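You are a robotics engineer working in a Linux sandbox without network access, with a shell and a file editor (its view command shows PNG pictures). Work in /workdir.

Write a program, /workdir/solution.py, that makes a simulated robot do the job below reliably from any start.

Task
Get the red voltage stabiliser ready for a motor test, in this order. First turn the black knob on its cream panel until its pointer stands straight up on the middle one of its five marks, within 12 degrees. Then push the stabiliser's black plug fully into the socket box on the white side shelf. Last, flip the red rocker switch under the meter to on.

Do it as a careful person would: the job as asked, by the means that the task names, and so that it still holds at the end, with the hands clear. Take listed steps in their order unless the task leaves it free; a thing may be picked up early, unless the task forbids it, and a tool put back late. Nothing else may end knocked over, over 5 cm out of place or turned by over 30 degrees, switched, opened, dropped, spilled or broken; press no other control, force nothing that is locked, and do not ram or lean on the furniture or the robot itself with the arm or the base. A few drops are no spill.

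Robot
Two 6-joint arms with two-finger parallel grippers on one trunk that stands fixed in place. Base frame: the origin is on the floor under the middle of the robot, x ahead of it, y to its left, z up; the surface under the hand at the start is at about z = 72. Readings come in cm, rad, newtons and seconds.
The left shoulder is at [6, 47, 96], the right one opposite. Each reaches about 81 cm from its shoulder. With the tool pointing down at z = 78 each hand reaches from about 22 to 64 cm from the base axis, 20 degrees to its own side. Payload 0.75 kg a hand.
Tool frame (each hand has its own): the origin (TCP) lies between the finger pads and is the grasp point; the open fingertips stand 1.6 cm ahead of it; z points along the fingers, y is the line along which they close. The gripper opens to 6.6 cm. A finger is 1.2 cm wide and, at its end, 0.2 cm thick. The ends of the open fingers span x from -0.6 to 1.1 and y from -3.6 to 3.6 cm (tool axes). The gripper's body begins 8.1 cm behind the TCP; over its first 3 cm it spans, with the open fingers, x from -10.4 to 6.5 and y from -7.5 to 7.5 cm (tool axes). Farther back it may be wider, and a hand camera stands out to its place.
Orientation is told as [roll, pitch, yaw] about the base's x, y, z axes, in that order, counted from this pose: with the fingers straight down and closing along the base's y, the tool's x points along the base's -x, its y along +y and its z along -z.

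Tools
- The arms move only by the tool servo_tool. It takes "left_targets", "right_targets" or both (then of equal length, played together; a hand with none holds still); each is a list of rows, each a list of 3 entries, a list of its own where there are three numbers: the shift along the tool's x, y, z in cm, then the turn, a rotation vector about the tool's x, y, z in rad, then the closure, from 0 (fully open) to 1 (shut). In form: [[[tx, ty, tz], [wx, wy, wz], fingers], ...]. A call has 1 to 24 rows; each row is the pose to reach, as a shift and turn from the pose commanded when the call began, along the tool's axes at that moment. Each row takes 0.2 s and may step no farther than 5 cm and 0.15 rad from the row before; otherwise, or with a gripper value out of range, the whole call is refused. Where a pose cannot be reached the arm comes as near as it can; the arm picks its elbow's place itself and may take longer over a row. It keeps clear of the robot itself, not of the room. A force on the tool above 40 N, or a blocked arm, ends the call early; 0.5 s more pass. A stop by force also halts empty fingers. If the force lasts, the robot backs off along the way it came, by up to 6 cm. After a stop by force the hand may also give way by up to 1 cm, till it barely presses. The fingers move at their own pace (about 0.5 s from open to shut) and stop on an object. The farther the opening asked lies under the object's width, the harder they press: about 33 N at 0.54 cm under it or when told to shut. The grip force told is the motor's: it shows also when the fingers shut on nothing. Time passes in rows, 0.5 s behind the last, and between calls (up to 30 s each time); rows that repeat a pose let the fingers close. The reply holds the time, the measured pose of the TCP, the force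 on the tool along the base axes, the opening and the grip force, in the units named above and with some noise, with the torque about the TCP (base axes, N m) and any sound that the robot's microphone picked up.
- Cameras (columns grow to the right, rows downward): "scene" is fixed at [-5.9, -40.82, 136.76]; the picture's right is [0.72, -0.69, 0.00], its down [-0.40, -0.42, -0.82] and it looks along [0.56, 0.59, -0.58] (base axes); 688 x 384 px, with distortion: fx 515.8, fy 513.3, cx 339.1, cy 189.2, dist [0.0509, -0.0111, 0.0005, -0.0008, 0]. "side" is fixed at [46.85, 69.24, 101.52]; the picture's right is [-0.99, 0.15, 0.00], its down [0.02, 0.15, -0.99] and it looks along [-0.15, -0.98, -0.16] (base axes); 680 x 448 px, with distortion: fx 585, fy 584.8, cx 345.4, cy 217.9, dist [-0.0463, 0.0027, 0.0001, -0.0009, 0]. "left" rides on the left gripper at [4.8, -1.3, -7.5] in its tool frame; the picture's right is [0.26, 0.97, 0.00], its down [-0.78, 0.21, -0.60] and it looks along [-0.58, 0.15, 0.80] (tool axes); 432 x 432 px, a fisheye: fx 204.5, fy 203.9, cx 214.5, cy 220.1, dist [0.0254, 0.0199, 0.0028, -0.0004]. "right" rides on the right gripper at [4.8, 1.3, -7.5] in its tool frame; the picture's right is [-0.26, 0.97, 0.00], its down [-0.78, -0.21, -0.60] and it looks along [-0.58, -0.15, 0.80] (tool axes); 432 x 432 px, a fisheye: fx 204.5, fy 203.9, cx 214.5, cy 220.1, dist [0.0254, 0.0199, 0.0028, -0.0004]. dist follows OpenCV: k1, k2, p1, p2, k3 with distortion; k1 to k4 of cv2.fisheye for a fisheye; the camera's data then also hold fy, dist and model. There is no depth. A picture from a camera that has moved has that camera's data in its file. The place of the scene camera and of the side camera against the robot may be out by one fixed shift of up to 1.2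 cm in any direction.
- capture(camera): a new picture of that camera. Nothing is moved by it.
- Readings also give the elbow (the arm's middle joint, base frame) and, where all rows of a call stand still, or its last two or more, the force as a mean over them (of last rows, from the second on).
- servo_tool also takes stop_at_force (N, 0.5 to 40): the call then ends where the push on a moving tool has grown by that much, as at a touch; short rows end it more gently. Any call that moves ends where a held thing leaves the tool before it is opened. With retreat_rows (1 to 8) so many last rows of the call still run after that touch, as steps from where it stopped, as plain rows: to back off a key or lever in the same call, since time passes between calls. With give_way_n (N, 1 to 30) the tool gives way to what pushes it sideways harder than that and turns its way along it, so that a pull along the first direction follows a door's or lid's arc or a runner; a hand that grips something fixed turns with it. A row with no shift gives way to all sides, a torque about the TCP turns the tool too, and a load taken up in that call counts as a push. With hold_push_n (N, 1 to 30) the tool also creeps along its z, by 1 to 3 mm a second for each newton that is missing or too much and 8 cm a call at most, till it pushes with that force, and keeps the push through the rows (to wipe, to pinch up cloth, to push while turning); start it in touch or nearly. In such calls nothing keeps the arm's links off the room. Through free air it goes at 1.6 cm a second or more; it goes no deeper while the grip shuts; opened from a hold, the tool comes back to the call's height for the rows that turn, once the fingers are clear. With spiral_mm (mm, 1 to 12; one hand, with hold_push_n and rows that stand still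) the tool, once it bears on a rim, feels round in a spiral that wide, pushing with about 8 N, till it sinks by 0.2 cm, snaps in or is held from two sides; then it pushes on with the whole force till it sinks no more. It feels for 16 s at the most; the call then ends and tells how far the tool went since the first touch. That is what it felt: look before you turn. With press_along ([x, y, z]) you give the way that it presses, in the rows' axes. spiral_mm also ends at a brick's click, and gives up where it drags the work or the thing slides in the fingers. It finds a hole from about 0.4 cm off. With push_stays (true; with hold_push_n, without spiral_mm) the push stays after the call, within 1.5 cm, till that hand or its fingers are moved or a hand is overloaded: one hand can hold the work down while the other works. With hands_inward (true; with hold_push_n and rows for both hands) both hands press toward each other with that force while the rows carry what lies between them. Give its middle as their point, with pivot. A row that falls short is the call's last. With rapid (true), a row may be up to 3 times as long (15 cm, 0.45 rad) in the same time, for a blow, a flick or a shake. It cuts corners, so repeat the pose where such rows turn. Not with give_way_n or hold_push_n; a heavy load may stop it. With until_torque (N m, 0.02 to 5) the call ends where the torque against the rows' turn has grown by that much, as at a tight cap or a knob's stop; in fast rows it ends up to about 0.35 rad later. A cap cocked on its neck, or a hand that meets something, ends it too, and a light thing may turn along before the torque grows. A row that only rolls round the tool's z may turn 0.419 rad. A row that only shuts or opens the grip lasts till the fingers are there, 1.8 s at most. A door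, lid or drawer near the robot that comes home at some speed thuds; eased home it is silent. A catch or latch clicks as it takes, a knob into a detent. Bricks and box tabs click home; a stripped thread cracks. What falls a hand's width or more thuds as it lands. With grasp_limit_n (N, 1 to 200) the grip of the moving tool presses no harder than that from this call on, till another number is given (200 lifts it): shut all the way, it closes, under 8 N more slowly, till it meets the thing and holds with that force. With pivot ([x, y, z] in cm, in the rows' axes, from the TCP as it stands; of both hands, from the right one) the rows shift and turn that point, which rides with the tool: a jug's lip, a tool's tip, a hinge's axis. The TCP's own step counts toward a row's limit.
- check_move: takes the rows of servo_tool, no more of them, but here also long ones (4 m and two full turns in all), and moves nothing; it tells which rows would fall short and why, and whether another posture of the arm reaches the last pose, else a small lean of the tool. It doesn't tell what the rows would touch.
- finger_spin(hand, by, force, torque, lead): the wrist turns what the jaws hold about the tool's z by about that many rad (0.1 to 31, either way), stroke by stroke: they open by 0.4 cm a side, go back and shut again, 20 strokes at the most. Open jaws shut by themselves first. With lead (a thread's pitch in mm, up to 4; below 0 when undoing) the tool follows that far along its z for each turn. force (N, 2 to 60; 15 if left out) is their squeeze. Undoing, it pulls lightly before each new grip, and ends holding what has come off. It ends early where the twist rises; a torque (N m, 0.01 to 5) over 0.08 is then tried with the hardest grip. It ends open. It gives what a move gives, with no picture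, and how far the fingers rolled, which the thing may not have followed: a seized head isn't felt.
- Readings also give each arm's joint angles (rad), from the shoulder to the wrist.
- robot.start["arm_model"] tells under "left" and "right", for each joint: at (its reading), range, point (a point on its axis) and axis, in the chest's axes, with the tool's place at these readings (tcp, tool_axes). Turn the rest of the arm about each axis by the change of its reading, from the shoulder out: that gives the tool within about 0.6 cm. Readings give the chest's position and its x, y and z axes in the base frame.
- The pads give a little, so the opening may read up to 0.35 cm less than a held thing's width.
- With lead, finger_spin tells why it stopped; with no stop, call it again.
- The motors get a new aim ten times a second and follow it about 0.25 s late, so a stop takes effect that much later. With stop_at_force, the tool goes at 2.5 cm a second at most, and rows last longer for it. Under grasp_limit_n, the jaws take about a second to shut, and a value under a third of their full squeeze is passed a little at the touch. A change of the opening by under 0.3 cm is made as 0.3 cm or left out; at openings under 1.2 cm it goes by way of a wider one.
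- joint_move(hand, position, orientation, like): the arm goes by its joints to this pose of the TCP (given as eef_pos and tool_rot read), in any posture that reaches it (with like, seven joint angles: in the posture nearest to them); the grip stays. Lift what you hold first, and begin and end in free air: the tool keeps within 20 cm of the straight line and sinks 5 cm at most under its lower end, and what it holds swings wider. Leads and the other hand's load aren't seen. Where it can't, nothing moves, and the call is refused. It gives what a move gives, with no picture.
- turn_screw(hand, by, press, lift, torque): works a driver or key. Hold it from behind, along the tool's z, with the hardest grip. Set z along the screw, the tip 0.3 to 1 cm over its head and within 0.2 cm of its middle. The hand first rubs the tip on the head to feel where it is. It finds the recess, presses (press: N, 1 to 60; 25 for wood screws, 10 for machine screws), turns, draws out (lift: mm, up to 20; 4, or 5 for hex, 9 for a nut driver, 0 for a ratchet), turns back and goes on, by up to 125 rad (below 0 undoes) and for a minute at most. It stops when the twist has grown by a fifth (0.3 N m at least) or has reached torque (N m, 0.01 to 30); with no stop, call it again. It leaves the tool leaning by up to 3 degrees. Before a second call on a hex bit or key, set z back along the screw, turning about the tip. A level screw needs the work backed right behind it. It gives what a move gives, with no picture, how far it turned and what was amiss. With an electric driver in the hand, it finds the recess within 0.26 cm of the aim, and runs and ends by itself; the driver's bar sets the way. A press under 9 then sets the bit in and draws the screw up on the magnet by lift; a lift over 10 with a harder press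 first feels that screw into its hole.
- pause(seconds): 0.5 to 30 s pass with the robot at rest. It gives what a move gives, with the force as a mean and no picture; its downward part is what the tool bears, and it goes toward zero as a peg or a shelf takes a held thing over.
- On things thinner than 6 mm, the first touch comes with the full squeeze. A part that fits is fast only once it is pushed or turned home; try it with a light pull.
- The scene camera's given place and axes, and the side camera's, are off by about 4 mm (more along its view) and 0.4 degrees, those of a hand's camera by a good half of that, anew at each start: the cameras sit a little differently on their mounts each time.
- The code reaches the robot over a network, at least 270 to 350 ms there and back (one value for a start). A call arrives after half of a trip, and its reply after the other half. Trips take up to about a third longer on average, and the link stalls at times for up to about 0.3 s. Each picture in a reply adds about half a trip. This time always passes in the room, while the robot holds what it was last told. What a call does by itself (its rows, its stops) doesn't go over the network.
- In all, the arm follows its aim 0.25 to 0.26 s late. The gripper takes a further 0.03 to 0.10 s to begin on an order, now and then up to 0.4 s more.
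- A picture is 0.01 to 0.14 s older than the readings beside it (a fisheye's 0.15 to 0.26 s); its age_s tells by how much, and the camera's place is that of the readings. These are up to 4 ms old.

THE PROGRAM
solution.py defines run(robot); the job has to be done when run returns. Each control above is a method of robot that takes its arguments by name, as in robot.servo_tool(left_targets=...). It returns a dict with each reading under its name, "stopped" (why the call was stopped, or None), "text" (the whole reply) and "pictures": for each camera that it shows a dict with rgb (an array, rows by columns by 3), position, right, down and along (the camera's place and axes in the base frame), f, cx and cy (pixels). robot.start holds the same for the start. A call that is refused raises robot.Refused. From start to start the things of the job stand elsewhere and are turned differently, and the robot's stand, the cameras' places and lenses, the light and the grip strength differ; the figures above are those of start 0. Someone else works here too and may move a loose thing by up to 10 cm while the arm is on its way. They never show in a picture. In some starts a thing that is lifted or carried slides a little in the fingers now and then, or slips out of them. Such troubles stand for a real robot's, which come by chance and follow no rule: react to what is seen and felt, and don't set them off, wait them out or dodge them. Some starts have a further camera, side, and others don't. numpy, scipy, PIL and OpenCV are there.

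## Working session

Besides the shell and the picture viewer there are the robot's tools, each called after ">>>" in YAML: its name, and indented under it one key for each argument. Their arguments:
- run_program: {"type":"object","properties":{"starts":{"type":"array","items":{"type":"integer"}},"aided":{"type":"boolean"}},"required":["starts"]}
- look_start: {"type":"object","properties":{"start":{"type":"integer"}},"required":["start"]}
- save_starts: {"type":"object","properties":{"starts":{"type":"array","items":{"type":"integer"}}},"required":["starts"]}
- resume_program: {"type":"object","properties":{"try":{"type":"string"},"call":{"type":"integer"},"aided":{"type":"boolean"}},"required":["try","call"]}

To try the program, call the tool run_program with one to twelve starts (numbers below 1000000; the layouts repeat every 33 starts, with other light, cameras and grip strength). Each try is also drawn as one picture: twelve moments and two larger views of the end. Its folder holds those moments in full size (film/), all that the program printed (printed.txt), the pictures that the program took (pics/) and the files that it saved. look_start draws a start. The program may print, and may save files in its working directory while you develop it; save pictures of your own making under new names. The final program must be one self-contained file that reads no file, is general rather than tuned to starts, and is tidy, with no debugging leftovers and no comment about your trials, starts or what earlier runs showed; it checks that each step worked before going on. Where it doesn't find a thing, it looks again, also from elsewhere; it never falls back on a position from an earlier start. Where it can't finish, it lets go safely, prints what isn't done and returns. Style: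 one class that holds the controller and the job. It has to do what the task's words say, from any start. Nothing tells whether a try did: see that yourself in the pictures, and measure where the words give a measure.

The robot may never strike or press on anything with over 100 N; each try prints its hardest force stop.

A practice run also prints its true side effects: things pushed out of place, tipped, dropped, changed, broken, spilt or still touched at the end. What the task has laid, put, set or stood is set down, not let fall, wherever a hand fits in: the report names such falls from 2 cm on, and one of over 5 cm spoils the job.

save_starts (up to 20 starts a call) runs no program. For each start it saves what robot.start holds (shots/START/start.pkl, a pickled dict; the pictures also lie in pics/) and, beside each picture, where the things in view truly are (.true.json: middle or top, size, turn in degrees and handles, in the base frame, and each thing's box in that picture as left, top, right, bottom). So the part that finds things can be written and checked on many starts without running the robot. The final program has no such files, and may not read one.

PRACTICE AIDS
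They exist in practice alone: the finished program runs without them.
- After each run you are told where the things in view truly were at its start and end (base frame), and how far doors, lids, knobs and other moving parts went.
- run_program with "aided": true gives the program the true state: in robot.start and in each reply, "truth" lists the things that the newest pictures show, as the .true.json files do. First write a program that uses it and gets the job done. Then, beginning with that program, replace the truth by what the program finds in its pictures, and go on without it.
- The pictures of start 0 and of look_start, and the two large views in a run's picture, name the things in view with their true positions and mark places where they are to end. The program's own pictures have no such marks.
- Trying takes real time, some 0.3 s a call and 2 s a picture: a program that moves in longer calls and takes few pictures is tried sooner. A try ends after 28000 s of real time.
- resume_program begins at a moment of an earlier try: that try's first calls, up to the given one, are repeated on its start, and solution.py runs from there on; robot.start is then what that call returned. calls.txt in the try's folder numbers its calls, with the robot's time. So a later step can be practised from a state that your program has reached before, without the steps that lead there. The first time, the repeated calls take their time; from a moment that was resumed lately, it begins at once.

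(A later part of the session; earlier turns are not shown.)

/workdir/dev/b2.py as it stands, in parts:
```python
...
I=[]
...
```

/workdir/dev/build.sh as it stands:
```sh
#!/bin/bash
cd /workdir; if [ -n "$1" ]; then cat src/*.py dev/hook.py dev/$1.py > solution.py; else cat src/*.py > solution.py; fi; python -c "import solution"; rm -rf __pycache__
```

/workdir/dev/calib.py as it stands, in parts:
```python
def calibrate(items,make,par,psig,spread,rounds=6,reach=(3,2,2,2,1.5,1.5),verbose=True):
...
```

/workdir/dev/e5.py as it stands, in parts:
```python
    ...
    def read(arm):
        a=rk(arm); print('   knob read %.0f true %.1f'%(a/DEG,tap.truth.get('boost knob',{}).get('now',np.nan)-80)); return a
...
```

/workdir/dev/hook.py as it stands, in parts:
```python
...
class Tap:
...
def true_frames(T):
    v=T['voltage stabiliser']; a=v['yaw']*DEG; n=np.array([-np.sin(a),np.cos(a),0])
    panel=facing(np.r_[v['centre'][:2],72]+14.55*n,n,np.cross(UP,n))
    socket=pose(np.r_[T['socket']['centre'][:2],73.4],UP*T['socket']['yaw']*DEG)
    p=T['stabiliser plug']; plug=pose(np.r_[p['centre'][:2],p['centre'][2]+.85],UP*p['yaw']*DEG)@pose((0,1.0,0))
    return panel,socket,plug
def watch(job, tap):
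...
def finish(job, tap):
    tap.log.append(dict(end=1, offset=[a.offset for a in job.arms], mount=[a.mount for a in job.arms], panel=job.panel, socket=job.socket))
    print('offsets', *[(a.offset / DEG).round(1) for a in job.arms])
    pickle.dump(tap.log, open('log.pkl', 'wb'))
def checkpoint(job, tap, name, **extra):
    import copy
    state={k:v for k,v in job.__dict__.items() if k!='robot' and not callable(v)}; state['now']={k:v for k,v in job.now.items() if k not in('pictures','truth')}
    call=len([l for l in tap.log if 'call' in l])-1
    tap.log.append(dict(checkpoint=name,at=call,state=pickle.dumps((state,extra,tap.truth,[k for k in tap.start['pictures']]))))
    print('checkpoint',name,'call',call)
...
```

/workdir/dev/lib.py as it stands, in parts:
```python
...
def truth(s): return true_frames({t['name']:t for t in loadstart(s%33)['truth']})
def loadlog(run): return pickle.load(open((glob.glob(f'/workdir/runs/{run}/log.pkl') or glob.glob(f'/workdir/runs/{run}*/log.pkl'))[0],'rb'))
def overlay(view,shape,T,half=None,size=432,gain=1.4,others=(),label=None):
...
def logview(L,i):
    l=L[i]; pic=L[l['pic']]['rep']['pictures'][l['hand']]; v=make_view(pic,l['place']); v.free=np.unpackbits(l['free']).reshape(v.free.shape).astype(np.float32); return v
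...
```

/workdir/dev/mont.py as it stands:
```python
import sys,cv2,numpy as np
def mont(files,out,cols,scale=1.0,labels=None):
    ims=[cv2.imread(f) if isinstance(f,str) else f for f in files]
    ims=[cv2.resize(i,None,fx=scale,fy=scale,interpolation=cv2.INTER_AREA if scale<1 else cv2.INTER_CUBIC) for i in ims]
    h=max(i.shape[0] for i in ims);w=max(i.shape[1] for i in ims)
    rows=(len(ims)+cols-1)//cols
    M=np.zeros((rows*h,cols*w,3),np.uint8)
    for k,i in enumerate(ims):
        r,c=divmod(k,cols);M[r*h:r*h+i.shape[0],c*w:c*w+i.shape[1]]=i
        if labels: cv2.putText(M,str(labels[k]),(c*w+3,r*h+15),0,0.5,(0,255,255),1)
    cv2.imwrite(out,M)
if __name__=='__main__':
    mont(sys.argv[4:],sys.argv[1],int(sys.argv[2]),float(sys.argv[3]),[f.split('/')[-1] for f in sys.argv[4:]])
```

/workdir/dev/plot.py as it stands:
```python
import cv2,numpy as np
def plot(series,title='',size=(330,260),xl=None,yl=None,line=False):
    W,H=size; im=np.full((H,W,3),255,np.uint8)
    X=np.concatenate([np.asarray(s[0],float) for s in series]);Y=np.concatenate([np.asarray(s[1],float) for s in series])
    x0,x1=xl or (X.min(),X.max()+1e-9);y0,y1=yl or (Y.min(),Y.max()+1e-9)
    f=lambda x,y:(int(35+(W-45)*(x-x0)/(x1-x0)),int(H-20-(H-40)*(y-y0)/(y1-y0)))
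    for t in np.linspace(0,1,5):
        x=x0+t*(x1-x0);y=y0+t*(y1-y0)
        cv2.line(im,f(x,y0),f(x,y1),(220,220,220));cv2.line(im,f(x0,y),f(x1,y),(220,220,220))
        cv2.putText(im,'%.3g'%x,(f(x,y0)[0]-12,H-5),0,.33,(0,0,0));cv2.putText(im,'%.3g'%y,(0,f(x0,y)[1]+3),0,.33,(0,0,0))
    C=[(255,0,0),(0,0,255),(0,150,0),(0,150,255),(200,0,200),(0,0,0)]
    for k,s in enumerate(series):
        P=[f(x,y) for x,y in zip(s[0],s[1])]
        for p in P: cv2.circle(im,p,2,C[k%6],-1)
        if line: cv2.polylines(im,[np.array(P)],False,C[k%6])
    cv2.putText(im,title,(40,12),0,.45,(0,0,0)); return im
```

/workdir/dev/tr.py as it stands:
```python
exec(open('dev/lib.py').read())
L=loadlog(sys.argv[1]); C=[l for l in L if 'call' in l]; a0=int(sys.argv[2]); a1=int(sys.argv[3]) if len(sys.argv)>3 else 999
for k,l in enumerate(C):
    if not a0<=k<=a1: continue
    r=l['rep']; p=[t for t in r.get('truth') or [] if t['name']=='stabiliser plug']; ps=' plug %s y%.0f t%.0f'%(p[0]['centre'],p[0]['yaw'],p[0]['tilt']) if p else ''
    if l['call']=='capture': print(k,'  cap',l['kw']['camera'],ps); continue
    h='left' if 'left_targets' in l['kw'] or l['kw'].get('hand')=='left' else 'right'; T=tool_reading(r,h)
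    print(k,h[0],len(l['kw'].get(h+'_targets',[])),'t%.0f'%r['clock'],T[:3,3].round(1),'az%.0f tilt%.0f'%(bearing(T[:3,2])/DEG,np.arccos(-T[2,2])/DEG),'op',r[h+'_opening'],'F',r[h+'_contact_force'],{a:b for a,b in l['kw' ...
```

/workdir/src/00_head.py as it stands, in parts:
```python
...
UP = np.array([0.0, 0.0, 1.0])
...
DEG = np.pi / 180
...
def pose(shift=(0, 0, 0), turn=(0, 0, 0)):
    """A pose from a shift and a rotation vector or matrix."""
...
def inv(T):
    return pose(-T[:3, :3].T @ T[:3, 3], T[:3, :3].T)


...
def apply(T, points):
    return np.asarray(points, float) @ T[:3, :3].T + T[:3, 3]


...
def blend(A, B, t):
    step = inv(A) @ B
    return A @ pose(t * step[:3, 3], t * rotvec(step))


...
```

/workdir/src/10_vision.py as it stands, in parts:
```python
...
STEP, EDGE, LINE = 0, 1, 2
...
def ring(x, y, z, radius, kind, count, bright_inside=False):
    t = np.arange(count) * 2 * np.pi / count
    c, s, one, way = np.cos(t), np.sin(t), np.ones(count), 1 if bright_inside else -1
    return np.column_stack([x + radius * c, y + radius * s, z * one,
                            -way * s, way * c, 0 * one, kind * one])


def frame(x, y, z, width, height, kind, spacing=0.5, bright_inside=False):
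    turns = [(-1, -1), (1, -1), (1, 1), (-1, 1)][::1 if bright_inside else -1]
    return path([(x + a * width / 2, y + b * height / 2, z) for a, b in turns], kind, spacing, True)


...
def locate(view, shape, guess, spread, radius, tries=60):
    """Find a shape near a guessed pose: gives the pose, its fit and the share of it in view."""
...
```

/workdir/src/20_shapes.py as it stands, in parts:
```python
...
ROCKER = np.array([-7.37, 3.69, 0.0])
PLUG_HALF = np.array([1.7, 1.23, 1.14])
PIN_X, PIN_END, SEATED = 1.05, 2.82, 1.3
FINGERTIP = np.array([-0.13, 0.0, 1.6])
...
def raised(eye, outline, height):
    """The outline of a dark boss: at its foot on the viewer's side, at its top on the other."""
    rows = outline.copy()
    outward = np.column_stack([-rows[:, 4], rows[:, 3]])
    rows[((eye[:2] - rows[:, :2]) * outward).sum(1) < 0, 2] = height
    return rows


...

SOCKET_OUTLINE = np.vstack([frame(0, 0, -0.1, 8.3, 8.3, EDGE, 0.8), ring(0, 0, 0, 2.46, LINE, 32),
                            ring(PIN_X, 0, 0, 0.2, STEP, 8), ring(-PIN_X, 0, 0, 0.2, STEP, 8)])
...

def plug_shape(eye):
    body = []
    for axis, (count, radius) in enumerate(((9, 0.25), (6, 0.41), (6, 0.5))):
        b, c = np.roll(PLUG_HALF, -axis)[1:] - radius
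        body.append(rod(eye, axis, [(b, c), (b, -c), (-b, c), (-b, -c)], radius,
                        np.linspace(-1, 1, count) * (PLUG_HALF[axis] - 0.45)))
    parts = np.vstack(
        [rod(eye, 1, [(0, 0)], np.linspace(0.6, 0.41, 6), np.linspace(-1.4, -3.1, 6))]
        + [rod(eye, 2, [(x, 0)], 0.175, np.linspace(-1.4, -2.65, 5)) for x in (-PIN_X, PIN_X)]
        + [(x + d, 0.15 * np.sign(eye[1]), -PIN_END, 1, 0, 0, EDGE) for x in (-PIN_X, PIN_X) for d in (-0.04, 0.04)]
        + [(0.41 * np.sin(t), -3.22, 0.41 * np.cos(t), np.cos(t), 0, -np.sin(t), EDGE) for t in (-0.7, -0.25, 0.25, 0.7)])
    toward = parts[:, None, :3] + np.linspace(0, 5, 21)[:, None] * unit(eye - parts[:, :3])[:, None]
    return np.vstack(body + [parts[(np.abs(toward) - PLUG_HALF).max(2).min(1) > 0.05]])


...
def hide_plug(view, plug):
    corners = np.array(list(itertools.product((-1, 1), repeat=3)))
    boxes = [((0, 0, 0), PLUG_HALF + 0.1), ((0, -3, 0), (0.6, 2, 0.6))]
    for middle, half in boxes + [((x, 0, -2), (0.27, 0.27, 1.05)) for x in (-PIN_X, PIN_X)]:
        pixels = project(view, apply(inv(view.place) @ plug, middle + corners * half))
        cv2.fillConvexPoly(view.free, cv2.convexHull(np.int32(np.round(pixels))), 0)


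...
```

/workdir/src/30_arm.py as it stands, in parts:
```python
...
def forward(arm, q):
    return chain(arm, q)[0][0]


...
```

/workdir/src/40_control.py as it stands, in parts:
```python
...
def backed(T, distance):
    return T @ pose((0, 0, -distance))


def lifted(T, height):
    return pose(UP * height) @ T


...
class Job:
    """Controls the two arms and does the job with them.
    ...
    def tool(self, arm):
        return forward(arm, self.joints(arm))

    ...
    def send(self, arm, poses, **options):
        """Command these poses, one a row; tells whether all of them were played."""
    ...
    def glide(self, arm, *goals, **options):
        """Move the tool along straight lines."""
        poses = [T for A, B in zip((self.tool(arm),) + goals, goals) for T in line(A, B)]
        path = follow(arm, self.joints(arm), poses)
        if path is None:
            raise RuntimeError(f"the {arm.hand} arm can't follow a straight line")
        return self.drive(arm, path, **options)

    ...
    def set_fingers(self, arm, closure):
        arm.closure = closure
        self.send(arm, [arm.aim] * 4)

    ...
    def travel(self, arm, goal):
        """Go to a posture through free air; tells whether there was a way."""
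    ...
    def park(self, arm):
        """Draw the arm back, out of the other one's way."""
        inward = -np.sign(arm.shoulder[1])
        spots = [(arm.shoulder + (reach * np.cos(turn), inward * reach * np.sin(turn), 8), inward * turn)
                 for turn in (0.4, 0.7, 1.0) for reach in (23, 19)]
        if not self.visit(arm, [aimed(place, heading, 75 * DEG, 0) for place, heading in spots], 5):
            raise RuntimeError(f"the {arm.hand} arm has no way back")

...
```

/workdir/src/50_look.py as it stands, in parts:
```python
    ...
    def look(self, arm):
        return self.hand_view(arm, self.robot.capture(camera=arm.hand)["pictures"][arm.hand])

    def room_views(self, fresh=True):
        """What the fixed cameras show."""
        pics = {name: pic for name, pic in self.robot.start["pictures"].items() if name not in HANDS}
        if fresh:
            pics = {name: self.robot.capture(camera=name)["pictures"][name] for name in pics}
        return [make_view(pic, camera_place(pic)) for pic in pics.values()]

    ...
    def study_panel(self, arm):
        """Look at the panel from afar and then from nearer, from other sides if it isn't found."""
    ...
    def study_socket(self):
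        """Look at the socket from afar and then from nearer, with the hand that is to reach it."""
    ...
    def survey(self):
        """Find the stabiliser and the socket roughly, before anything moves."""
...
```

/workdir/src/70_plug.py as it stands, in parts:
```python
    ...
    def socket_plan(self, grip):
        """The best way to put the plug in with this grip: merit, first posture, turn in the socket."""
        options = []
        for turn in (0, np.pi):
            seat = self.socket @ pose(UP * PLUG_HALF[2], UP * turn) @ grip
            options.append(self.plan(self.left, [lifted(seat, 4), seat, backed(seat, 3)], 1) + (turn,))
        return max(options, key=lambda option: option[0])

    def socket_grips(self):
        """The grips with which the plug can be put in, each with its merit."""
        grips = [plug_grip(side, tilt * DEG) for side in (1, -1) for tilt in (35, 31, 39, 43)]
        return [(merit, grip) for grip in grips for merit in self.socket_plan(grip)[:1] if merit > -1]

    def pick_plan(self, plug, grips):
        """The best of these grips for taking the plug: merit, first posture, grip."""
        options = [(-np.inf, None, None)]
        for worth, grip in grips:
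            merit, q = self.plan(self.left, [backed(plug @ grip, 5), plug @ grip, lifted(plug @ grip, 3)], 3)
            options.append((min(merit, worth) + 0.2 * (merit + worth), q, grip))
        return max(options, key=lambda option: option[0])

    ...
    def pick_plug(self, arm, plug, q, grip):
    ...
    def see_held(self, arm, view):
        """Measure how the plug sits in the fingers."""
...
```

>>> resume_program:
  try: "015_start1"
  call: 29
  aided: true

```text
start 1: the program ran to its end; ended at 275 s after 150 calls; force stops 3, the hardest at 40 N; side effects: stabiliser plug is still touched; picture: runs/016_start1/film.png
truly, at the start (base frame, cm): boost knob middle [40.5, -16.1, 79.6], turned to 0.0 degrees (shut 0.0, open 160.0); stabiliser plug middle [40.8, -5.9, 74.0], turned -155.0 degrees; socket middle [53.7, 9.9, 72.5], turned 45.0 degrees; stabiliser switch middle [48.4, -7.6, 75.6], turned to -12.0 degrees (shut -12.0, open 12.0); voltage stabiliser middle [55.1, -22.8, 80.6], turned 50.0 degrees; purple slot pick middle [40.9, -26.6, 73.0], turned 140.0 degrees; bearing cup middle [38.4, -34.5, 72.8], turned 45.0 degrees; wooden tool handle middle [44.7, -32.6, 73.3], turned 146.0 degrees; stabiliser cord middle [54.0, 0.1, 71.3]; insulation film square middle [21.7, -35.9, 72.0], its own corners [[23.1, -36.8, 72.0], [22.7, -34.5, 72.0], [20.3, -34.9, 72.0], [20.7, -37.2, 72.0]], 100% lying open; insulation film square middle [23.8, -39.1, 72.0], its own corners [[24.0, -40.8, 72.0], [25.5, -39.0, 72.0], [23.7, -37.5, 72.0], [22.2, -39.2, 72.0]], 100% lying open; insulation film square middle [19.2, -38.4, 72.0], its own corners [[20.2, -39.7, 72.0], [20.5, -37.4, 72.0], [18.1, -37.1, 72.0], [17.8, -39.4,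 72.0]], 100% lying open; insulation film square middle [21.3, -41.7, 72.0], its own corners [[20.9, -43.3, 72.0], [22.9, -42.1, 72.0], [21.6, -40.0, 72.0], [19.7, -41.2, 72.0]], 100% lying open; insulation film square middle [16.6, -40.9, 72.0], its own corners [[17.2, -42.5, 72.0], [18.2, -40.4, 72.0], [16.0, -39.4, 72.0], [15.0, -41.5, 72.0]], 100% lying open
truly, at the end (base frame, cm): boost knob middle [40.5, -16.1, 79.6], turned to 0.0 degrees (shut 0.0, open 160.0); stabiliser plug middle [53.1, 10.5, 74.6], turned -136.0 degrees; socket middle [53.7, 9.9, 72.5], turned 45.0 degrees; stabiliser switch middle [48.4, -7.6, 75.6], turned to -12.0 degrees (shut -12.0, open 12.0); stabiliser cord middle [58.8, 2.7, 71.7]; insulation film square middle [23.8, -39.1, 72.0], its own corners [[24.0, -40.8, 72.0], [25.5, -39.0, 72.0], [23.7, -37.5, 72.0], [22.2, -39.2, 72.0]], 100% lying open; voltage stabiliser middle [55.1, -22.8, 80.6], turned 50.0 degrees; insulation film square middle [21.7, -35.9, 72.0], its own corners [[23.1, -36.8, 72.0], [22.7, -34.5, 72.0], [20.3, -34.9, 72.0], [20.7, -37.2, 72.0]], 100% lying open; insulation film square middle [21.3, -41.7, 72.0], its own corners [[20.9, -43.3, 72.0], [22.9, -42.1, 72.0], [21.6, -40.0, 72.0], [19.7, -41.2, 72.0]], 100% lying open; insulation film square middle [19.2, -38.4, 72.0], its own corners [[20.2, -39.7, 72.0], [20.5, -37.4, 72.0], [18.1, -37.1, 72.0], [17.8, -39.4, 72.0]], 100% lying open; bearing cup middle [38.4, -34.5, 72.8], turned 45.0 degrees; insulation film square middle [18.7, -44.2, 72.0], its own corners [[17.9, -45.7, 72.0], [20.2, -45.1, 72.0], [19.5, -42.7, 72.0], [17.3, -43.3, 72.0]], 100% lying open; insulation film square middle [16.6, -40.9, 72.0], its own corners [[17.2, -42.5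, 72.0], [18.2, -40.4, 72.0], [16.0, -39.4, 72.0], [15.0, -41.5, 72.0]], 100% lying open; ball bearing middle [14.1, -45.7, 72.5], turned 45.0 degrees; small motor rotor middle [41.4, -47.9, 74.0], turned 107.0 degrees; wooden tool handle middle [44.7, -32.6, 73.3], turned 146.0 degrees
truly, parts that move: boost knob turns from 0 (shut) to 160 (open) degrees: 0 at the start, 0 to 0 on the way, 0 at the end; stabiliser switch turns from -12 (shut) to 12 (open) degrees: -12 at the start, -12 to -12 on the way, -12 at the end
 0) [ 0.07 -0.65  1.95] yaw 0 tilt 1 [ 16 -10 -10] -> [ 0.21 -0.65  1.05] yaw 0 tilt 1 [-15   8   7] dz -0.88 []
(0, -0.5, 0, 0, 0) [ 0.21 -0.65  2.05] yaw 0 tilt 1 [ 8 -5 -2] -> [ 0.14 -0.72  1.15] yaw 0 tilt 1 [-16   8   5] dz -0.90 []
(0.55, -0.1, 0, 0, 0) [ 0.55 -0.15  1.95] yaw -1 tilt 0 [-13   6   7] -> [ 0.64 -0.22  1.15] yaw 0 tilt 0 [-14   8   7] dz -0.78 []
(0.4, -0.1, 0, 0, 0) [ 0.48 -0.22  1.65] yaw -1 tilt 2 [-6  3  0] -> [ 0.41 -0.29  0.85] yaw -1 tilt 2 [-12   7   8] dz -0.77 []
(0.25, -0.1, 0, 0, 0) [ 0.34 -0.22  1.55] yaw -1 tilt 1 [ 3 -2  5] -> [ 0.27 -0.01  0.65] yaw -1 tilt 1 [-9  5  8] dz -0.87 []
(0, -0.1, 12, 0, 0) [0.05 0.2  1.85] yaw -1 tilt 11 [-1  0  5] -> [ 0.05 -0.08  1.75] yaw -1 tilt 10 [-1  0  9] dz -0.16 []
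(0, -0.1, 8, 0, 0) [0.12 0.27 1.15] yaw -1 tilt 10 [-10   5   6] -> [0.05 0.06 0.65] yaw -1 tilt 9 [-13   9   6] dz -0.56 []
(0, -0.1, 5, 0, 0) [ 0.07 -0.08  1.55] yaw 0 tilt 6 [ 1 -2 10] -> [ 0.14 -0.01  0.55] yaw 0 tilt 6 [-15   7  11] dz -0.97 []
(0, -0.1, -8, 0, 0) [ 0.05 -0.65  0.75] yaw -1 tilt 7 [-3  2  7] -> [ 0.05 -0.65  0.45] yaw -1 tilt 5 [-10   7  14] dz -0.29 []
(0, -0.1, 0, 0, 15) [ 0.33 -0.05  0.85] yaw 15 tilt 4 [ 3 -2 -2] -> [ 0.33 -0.33  0.55] yaw 15 tilt 4 [-11  11   9] dz -0.37 []
pulled [ 0.03 -0.05  1.35] yaw 14 tilt 0 [20.3, -17.5, -20.2] ['heard: snap']
(0, -0.1, 0, 0, 10) [ 0.23 -0.21  1.15] yaw 9 tilt 0 [-25  19  15] -> [ 0.23 -0.21  1.15] yaw 9 tilt 0 [-12  10  25] dz -0.16 ['heard: pop', 'heard: snap']
pulled [ 0.16 -0.14  2.35] yaw 9 tilt 0 [8.9, -7.6, -10.2] ['heard: pop', 'heard: snap', 'heard: pop']
(0, -0.1, 0, 0, 6) [ 0.02 -0.08  1.35] yaw 5 tilt 2 [-4  3 18] -> [ 0.02 -0.08  1.35] yaw 5 tilt 2 [-12   9  26] dz -0.09 ['heard: snap']
   [call 138 servo_tool stopped: stopped in row 4 (left hand): the force on the tool passed its limit at 40 N (the readings are from after the stop); the commanded pose is now the measured one]
pulled [ 0.02 -0.08  1.65] yaw 5 tilt 0 [0.0, -0.7, 0.9] ['heard: snap', 'heard: pop']
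(0, -0.1, 0, 0, 0) [-0.02 -0.15  1.45] yaw -1 tilt 1 [ 8 -4 10] -> [ 0.05 -0.08  1.35] yaw -1 tilt 1 [-20  12  23] dz -0.18 ['heard: snap']
   [call 149 servo_tool stopped: stopped in row 3 (left hand): the force on the tool passed its limit at 40 N (the readings are from after the stop); the commanded pose is now the measured one]
pulled [-0.02 -0.15  2.05] yaw -1 tilt 1 [-9.3, 5.6, 6.8] ['heard: snap', 'heard: pop']
offsets [-0.   0.3 -0.1  1.7  0.8  0.6] [-0. -0.  0.  0.  0. -0.]
```

```bash
cd /workdir && head -5 runs/016_start1/printed.txt; python dev/tr.py 016_start1 70 | cut -c1-130 | sed 's/az-4. //; s/op 3.2. //' | tail -52
```

```text
(0, 0.6, 0, 0, 0) [-0.07  0.63  1.95] yaw 0 tilt 2 [-2  0  3] -> [-0.12  0.7   1.05] yaw 1 tilt 1 [-11   7   7] dz -0.90 []
(0, 0.45, 0, 0, 0) [-0.07  0.63  1.85] yaw 0 tilt 1 [-12   7   6] -> [0.09 0.34 1.25] yaw 1 tilt 1 [-13  10   8] dz -0.69 []
(0, 0.3, 0, 0, 0) [0.09 0.34 1.85] yaw 1 tilt 1 [-8  4 -1] -> [ 0.07 -0.08  1.35] yaw 0 tilt 2 [-9  4  6] dz -0.57 ['heard: snap']
   [call 26 servo_tool stopped: stopped in row 4 (left hand): the force on the tool passed its limit at 40 N (the readings are from after the stop); the commanded pose is now the measured one]
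pulled [-0.07 -0.22  2.15] yaw 0 tilt 1 [-3.8, 2.8, 5.9] ['heard: snap', 'heard: pop']
99   cap left  plug [53.1, 10.7, 73.1] y-135 t6
100 l 5 t207 [53.8 10.3 78.1] tilt30 F [14.1, -10.3, -9.3]   
101 l 7 t209 [53.9 10.8 78. ] tilt43 F [12.0, -7.6, -12.9]   
102 l 4 t211 [54.  10.8 76.3] tilt43 F [-7.7, 5.8, 13.1]   
103 l 3 t213 [54.  10.8 76.8] tilt44 F [11.1, -6.5, -13.0]   
104 l 3 t214 [53.9 10.8 76.4] tilt44 F [-3.5, 2.3, 7.4]   
105   cap left  plug [53.5, 10.2, 73.3] y-136 t7
106 l 3 t216 [54.  10.7 76.1] tilt44 F [-10.7, 7.6, 14.8]   
107   cap left  plug [53.5, 10.2, 73.0] y-136 t5
108 l 5 t219 [53.8 10.8 77.9] tilt43 F [10.5, -8.2, -14.1]   
109 l 8 t221 [53.6 10.2 78. ] az-31 tilt35 F [-12.6, 13.5, 4.7]   
110 l 3 t223 [53.7 10.2 78. ] az-31 tilt35 F [-7.1, 6.7, -3.2]   
111 l 4 t224 [53.8 10.2 76.6] az-31 tilt35 F [-14.4, 10.8, 7.9]   
112 l 3 t226 [53.7 10.3 76.6] az-31 tilt35 F [14.8, -12.6, -10.5]   
113 l 3 t227 [53.7 10.3 76.6] az-32 tilt35 F [3.3, -2.5, -2.2]   
114   cap left  plug [53.1, 10.6, 73.4] y-120 t4
115 l 4 t230 [53.9 10.1 76.2] az-31 tilt36 F [-11.9, 11.2, 9.0]   
116   cap left  plug [53.3, 10.4, 73.1] y-120 t4
117 l 5 t232 [53.4 10.2 77.2] az-32 tilt35 F [20.3, -17.5, -20.2]  ['heard: snap'] 
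118   cap left  plug [52.9, 10.4, 73.9] y-121 t0
119 l 4 t235 [53.7 10.2 77.9] az-36 tilt36 F [14.4, -13.1, -9.4]  ['heard: pop'] 
120 l 3 t236 [53.7 10.3 78. ] az-36 tilt36 F [2.8, -2.7, -8.7]   
121 l 4 t238 [53.7 10.3 77. ] az-36 tilt36 F [-19.2, 14.5, 12.3]  ['heard: snap'] 
122 l 3 t239 [53.8 10.3 77. ] az-36 tilt36 F [-14.4, 11.1, 12.3]   
123 l 3 t241 [53.8 10.2 76.9] az-36 tilt35 F [-25.8, 19.7, 15.7]   
124   cap left  plug [53.2, 10.5, 73.7] y-126 t0
125 l 4 t243 [53.9 10.2 76.8] az-36 tilt36 F [-12.8, 10.0, 25.0]   
126   cap left  plug [53.2, 10.5, 73.7] y-126 t0
127 l 4 t245 [53.8 10.2 78. ] az-36 tilt35 F [8.9, -7.6, -10.2]  ['heard: pop'] 
128   cap left  plug [53.1, 10.5, 74.9] y-126 t0
129 l 4 t248 [54.  10.3 78.1] tilt36 F [12.6, -11.2, -8.5]   
130 l 3 t249 [53.7 10.3 78. ] tilt36 F [7.1, -6.3, -10.0]   
131 l 3 t251 [53.8 10.2 78.2] tilt36 F [-10.7, 6.7, -0.3]   
132 l 5 t252 [53.9 10.1 77.1] tilt36 F [-18.1, 13.9, 16.8]   
133 l 3 t254 [53.9 10.1 77.1] tilt36 F [-7.7, 4.3, 15.0]   
134 l 3 t256 [53.9 10.1 77. ] tilt36 F [-4.6, 3.2, 18.6]  ['heard: snap'] 
135   cap left  plug [53.0, 10.5, 73.9] y-130 t2
136 l 4 t258 [53.9 10.1 76.9] tilt36 F [-12.5, 9.8, 26.3]   
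137   cap left  plug [53.0, 10.5, 73.9] y-130 t2
138 l 5 t260 [53.8 10.1 77.2] tilt36 F [0.0, -0.7, 0.9]  ['heard: pop'] stopped in row 4 (left hand): the force on t
139   cap left  plug [53.0, 10.5, 74.2] y-130 t0
140 l 5 t263 [54.  10.2 78.8] tilt37 F [1.6, -3.0, -10.1]   
141 l 3 t264 [53.7 10.4 77.7] tilt36 F [-7.2, 5.0, 6.1]   
142 l 3 t266 [54.  10.2 78.3] tilt37 F [-3.2, 0.7, -9.6]   
143 l 5 t267 [54.  10.2 77. ] tilt36 F [-7.7, 5.3, 10.2]   
144 l 3 t269 [54.  10.2 77. ] tilt36 F [2.2, -1.0, 10.6]   
145 l 3 t270 [54.  10.2 77. ] tilt37 F [8.0, -4.6, 10.6]   
146   cap left  plug [53.1, 10.5, 74.0] y-136 t1
147 l 4 t273 [54.  10.2 76.8] tilt37 F [-20.4, 12.8, 23.3]  ['heard: snap'] 
148   cap left  plug [53.1, 10.6, 73.9] y-136 t1
149 l 4 t275 [53.9 10.2 77.7] tilt37 F [-9.3, 5.6, 6.8]  ['heard: pop'] stopped in row 3 (left hand): the force on t
150   cap left  plug [53.1, 10.5, 74.6] y-136 t1
```

```bash
cd /workdir && cat > dev/c12.py <<'E'
exec(open('dev/lib.py').read()); exec(open('dev/calib.py').read())
def make(p,I=None):
    hx,rr,hr,W,zn,zf,zr=p
    def shape(eye):
        F=frame(0,0,zf,W,W,EDGE,.8); out=np.column_stack([-F[:,4],F[:,3]]); near=((eye[:2]-F[:,:2])*out).sum(1)>0; F[near,2]=zn
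        return np.vstack([F,ring(0,0,zr,rr,LINE,32),ring(hx,0,0,hr,STEP,8),ring(-hx,0,0,hr,STEP,8)])
    return shape
items=[]
for run in ('010_start2','011_start3','012_start1','012_start3','013_start13','013_start0','014_start1','009_start2'):
    L=loadlog(run)
    for i in [i for i,l in enumerate(L) if l.get('fit')=='socket_shape'][1:3]:
        T=L[i]['T']; items.append(dict(view=logview(L,i),T=T,prior=T,spread=[.6,.6,.6,.03,.03,.1]))
par=[1.06,2.46,.2,8.3,-.1,-.1,0]
par,sd=calibrate(items,make,par,[.002,.2,.1,.3,.3,.3,.01],None,rounds=8,verbose=False)
print(par.round(3).tolist(),sd.round(3).tolist(),np.round([I['q'] for I in items],2))
mont([overlay(I['view'],make(par),I['T'],size=400,gain=.9) for I in items[:12]],'dev/m.png',4)
E
python dev/c12.py
```

```text
[1.06, 2.468, 0.207, 8.391, 0.01, -0.16, -0.0] [0.002, 0.014, 0.005, 0.048, 0.026, 0.018, 0.007] [0.84 0.78 0.75 0.86 0.68 0.8  0.81 0.67 0.69 0.75 0.86 0.86]
```

View /workdir/dev/m.png

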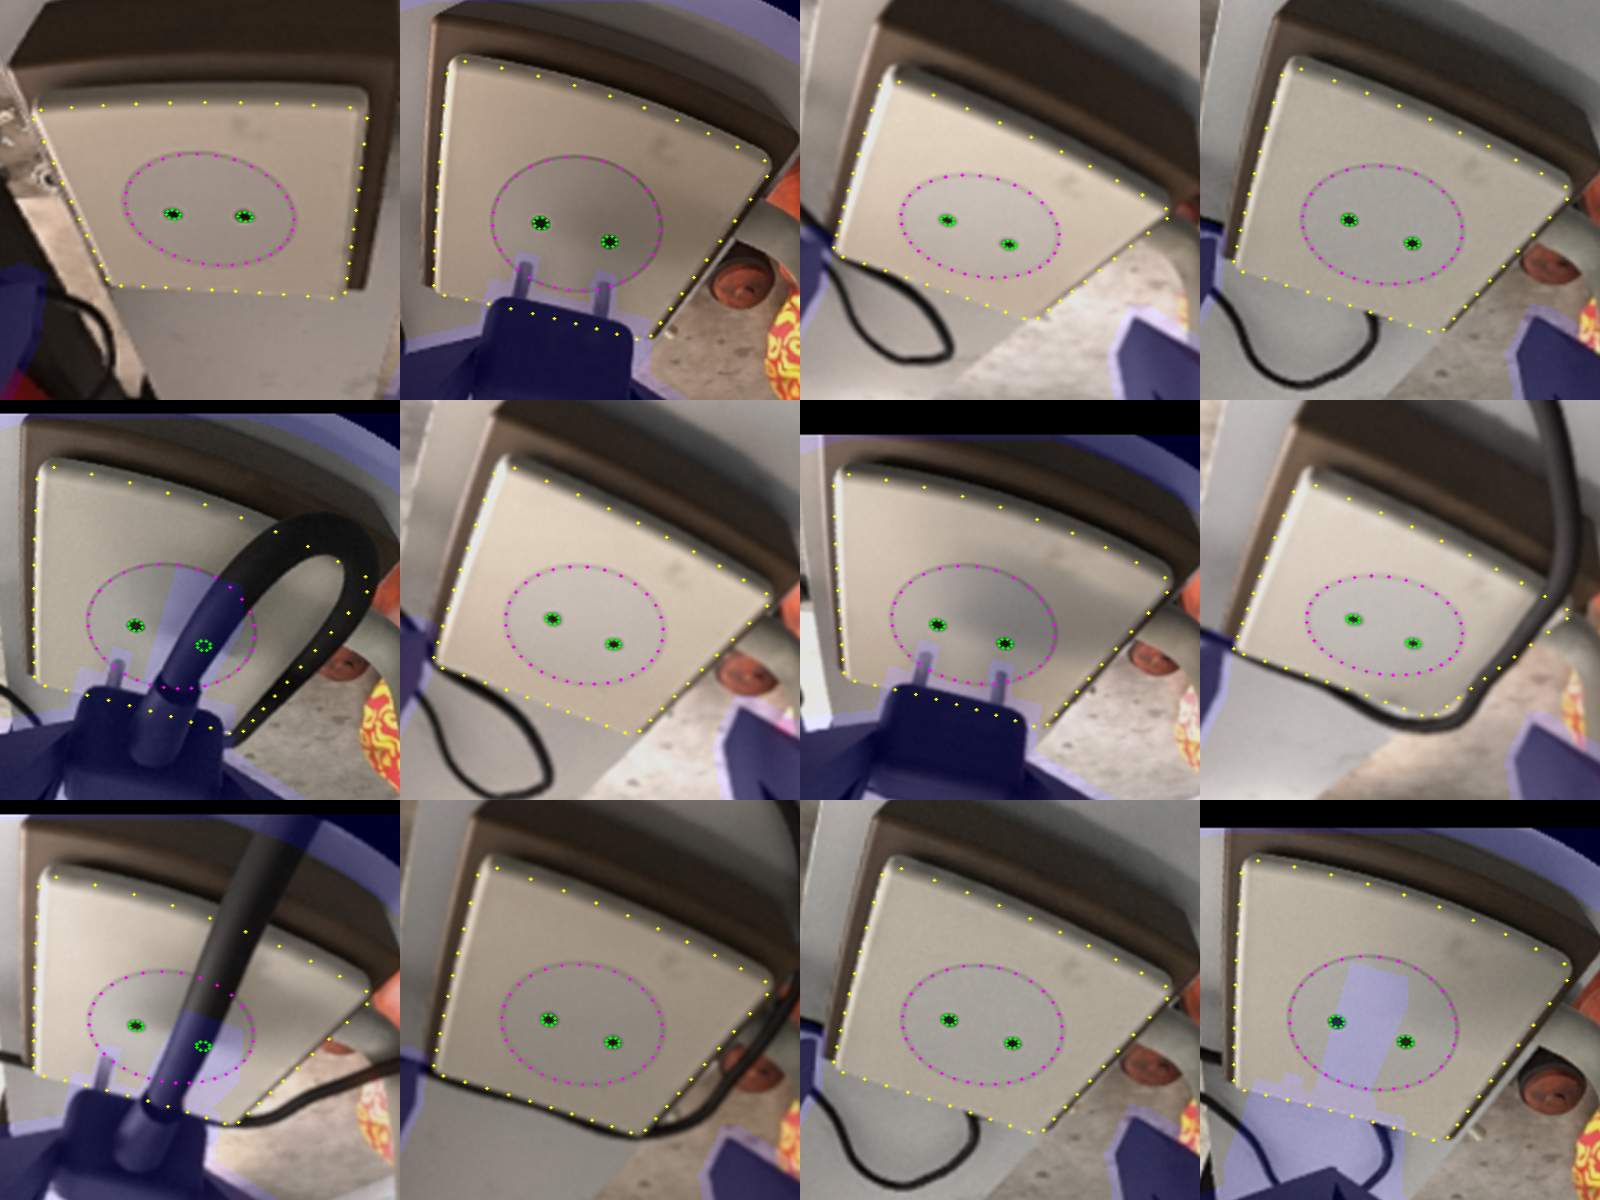

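```bash
cd /workdir && python - <<'E'
p='src/20_shapes.py'; s=open(p).read()
a=s.index('SOCKET_OUTLINE = '); b=s.index('def plug_shape')
s=s[:a]+'''SOCKET_PLATE = frame(0, 0, 0, 8.39, 8.39, EDGE, 0.8)
SOCKET_FACE = np.vstack([ring(0, 0, 0, 2.47, LINE, 32)] + [ring(x, 0, 0, 0.2, STEP, 8) for x in (-PIN_X, PIN_X)])


def socket_shape(eye):
    return np.vstack([raised(eye, SOCKET_PLATE, -0.16), SOCKET_FACE])


'''+s[b:]
s=s.replace('PIN_X, PIN_END, SEATED = 1.05,','PIN_X, PIN_END, SEATED = 1.06,').replace('"""The outline of a dark boss: at its foot on the viewer\'s side, at its top on the other."""','"""The outline of a boss: as it is on the viewer\'s side, at this height on the other."""')
open(p,'w').write(s)
E
cat > dev/c13.py <<'E'
exec(open('dev/lib.py').read())
for run in ('010_start2','012_start1','012_start3','013_start13','015_start1'):
    L=loadlog(run); end=L[-1]
    for i,l in enumerate(L):
        if l.get('fit')=='socket_shape' and L[i-1].get('fit')=='plug_shape':
            lp=L[i-1]; v=logview(L,i-1)
            G,qg,_=locate(v,plug_shape,lp['T'],(0.15,0.3,0.3,0.12,0.03,0.03),8); hide_plug(v,G)
            S,qs,_=locate(v,socket_shape,l['T'],[.25]*3+[.01]*3,8)
            tr={t['name']:t for t in L[l['pic']]['rep']['truth']}; T0={t['name']:t for t in L[0]['rep']['truth']}; T0.update(tr)
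            _,St,Gt=true_frames(T0); St=St if St[:3,0]@S[:3,0]>0 else St@pose(turn=UP*np.pi)
            e=inv(S)@G; t=inv(St)@Gt
            print(run,i,'q %.2f %.2f'%(qg,qs),'est',e[:3,3],'err',e[:3,3]-t[:3,3],'lean',(e[:2,2]/DEG).round(1),'true tilt',T0['stabiliser plug']['tilt'],'eye',apply(inv(S),v.place[:3,3]).round(0))
E
python dev/c13.py
```

```text
010_start2 36 q 0.94 0.77 est [-0.19 -0.62  4.73] err [ 0.03 -0.22  0.08] lean [ -0.4 -12.3] true tilt 12 eye [-2.  7. 10.]
010_start2 42 q 0.92 0.77 est [ 0.11 -0.41  3.44] err [ 0.03 -0.11 -0.01] lean [-0.4 -7. ] true tilt 7 eye [-1.  8.  8.]
010_start2 46 q 0.90 0.75 est [-0.02 -0.44  3.31] err [-0.   -0.14  0.06] lean [-0.3 -6.5] true tilt 6 eye [-1.  8.  8.]
012_start1 38 q 0.83 0.74 est [-0.17 -0.18  4.29] err [ 0.02 -0.1  -0.26] lean [ 0.9 -3. ] true tilt 1 eye [-1.  8.  9.]
012_start1 47 q 0.81 0.69 est [-0.03 -0.17  3.35] err [-0.01 -0.02 -0.2 ] lean [ 2.3 -1.8] true tilt 2 eye [-1.  8.  7.]
012_start1 53 q 0.82 0.72 est [ 0.26 -0.1   2.94] err [ 0.12 -0.23 -0.51] lean [ 4.1 -2.4] true tilt 1 eye [-0.  8.  7.]
012_start3 63 q 0.95 0.82 est [-0.03  0.01  4.29] err [-0.03 -0.14 -0.06] lean [ 0.8 -4.4] true tilt 4 eye [-1.  8.  8.]
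012_start3 67 q 0.90 0.76 est [-0.01 -0.08  3.31] err [ 0.06 -0.16 -0.24] lean [ 1.1 -0.1] true tilt 1 eye [-1.  8.  7.]
012_start3 74 q 0.91 0.77 est [ 0.08 -0.01  3.27] err [ 0.1  -0.16 -0.18] lean [ 1.8 -0.1] true tilt 1 eye [-1.  8.  7.]
013_start13 36 q 0.76 0.73 est [-0.66  0.14  4.5 ] err [-0.05  0.08 -0.05] lean [-0.7 -2. ] true tilt 1 eye [-2.  9.  8.]
013_start13 41 q 0.75 0.71 est [-0.28  0.09  3.79] err [-0.03 -0.05 -0.16] lean [ 1.  -1.1] true tilt 1 eye [-2.  9.  7.]
015_start1 38 q 0.80 0.68 est [-0.34 -0.16  4.35] err [-0.01 -0.08 -0.2 ] lean [ 1.2 -1.5] true tilt 1 eye [-1.  8.  9.]
015_start1 42 q 0.79 0.59 est [ 0.07 -0.08  3.73] err [-0.02  0.   -0.12] lean [ 0.5 -0.6] true tilt 1 eye [-1.  8.  8.]
```

```bash
cd /workdir && sed -i 's/PLUG_HALF = np.array(\[1.7, 1.23, 1.14\])/PLUG_HALF = np.array([1.68, 1.22, 1.13])/; s/SEATED = 1.06, 2.82, 1.3/SEATED = 1.06, 2.8, 1.3/' src/20_shapes.py && python dev/c13.py | awk '{print $1,$2,$0}' | sed 's/.*err/err/' | cut -c1-60 && cat > dev/e9.py <<'E'
def run(robot):
    tap=Tap(robot); j=Job(tap); watch(j,tap); j.fit=Job.fit.__get__(j)
    try:
        j.survey()
        for a in j.arms: j.park(a)
        a=j.left
        j.study_panel(a); j.study_socket(); G=j.socket_grips()
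        for f in (0.15,0.4,0.65,0.85,1.0):
            j.park(a); j.room_views(); t=tap.truth['stabiliser plug']; print(t)
            if t['tilt']>12 or abs(t['centre'][2]-74)>.3: break
            guess=true_frames(tap.truth)[2]
            m,q,grip=j.pick_plan(guess,G)
            if q is None or not j.travel(a,q): print('no way'); break
            plug,fit=j.fit(j.look(a),plug_shape,guess,(1,1,.5,.1,.05,.15),30)
            j.pick_plug(a,plug,q,grip)
            if j.glide(a, lifted(j.tool(a), 3)):
                j.see_held(a, j.look(a))
                _, q, turn = j.socket_plan(j.grip)
                if f==0.15: home=j.tool(a)
                T=blend(home,forward(a,q),f)
                j.glide(a,T); print('drop at',f,(T@inv(j.grip))[:3,3])
            a.holding=False
            a.closure=0.42; j.send(a,[a.aim]*6); j.look(a); j.set_fingers(a,0); j.glide(a,backed(j.tool(a),5)); j.look(a); print(j.heard)
        j.park(a); j.room_views(); print(tap.truth['stabiliser plug']); checkpoint(j,tap,'end')
    finally: finish(j,tap)
E
dev/build.sh e9
```

```text
err [ 0.03 -0.17  0.11] lean [ -0.2 -12.2] true tilt 12 eye 
err [ 0.02 -0.06  0.02] lean [-0.2 -6.8] true tilt 7 eye [-1
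err [-0.01 -0.07  0.1 ] lean [-0.1 -6.3] true tilt 6 eye [-1
err [ 0.01 -0.04 -0.2 ] lean [ 0.7 -3.2] true tilt 1 eye [-1
err [-0.01  0.03 -0.17] lean [ 2.1 -1.9] true tilt 2 eye [-1
err [ 0.11 -0.18 -0.48] lean [ 4.  -2.4] true tilt 1 eye [-0
err [-0.03 -0.08 -0.03] lean [ 0.9 -4. ] true tilt 4 eye [-1
err [ 0.07 -0.1  -0.22] lean [1.4 0.1] true tilt 1 eye [-1. 
err [ 0.1  -0.09 -0.15] lean [1.9 0.2] true tilt 1 eye [-1. 
err [-0.06  0.14 -0.03] lean [-0.9 -2. ] true tilt 1 eye [-2
err [-0.08 -0.06 -0.15] lean [ 0.5 -1.5] true tilt 1 eye [-2
err [ 0.   -0.01 -0.16] lean [ 1.3 -1.4] true tilt 1 eye [-1
err [-0.02  0.05 -0.1 ] lean [ 0.6 -0.1] true tilt 1 eye [-1
```

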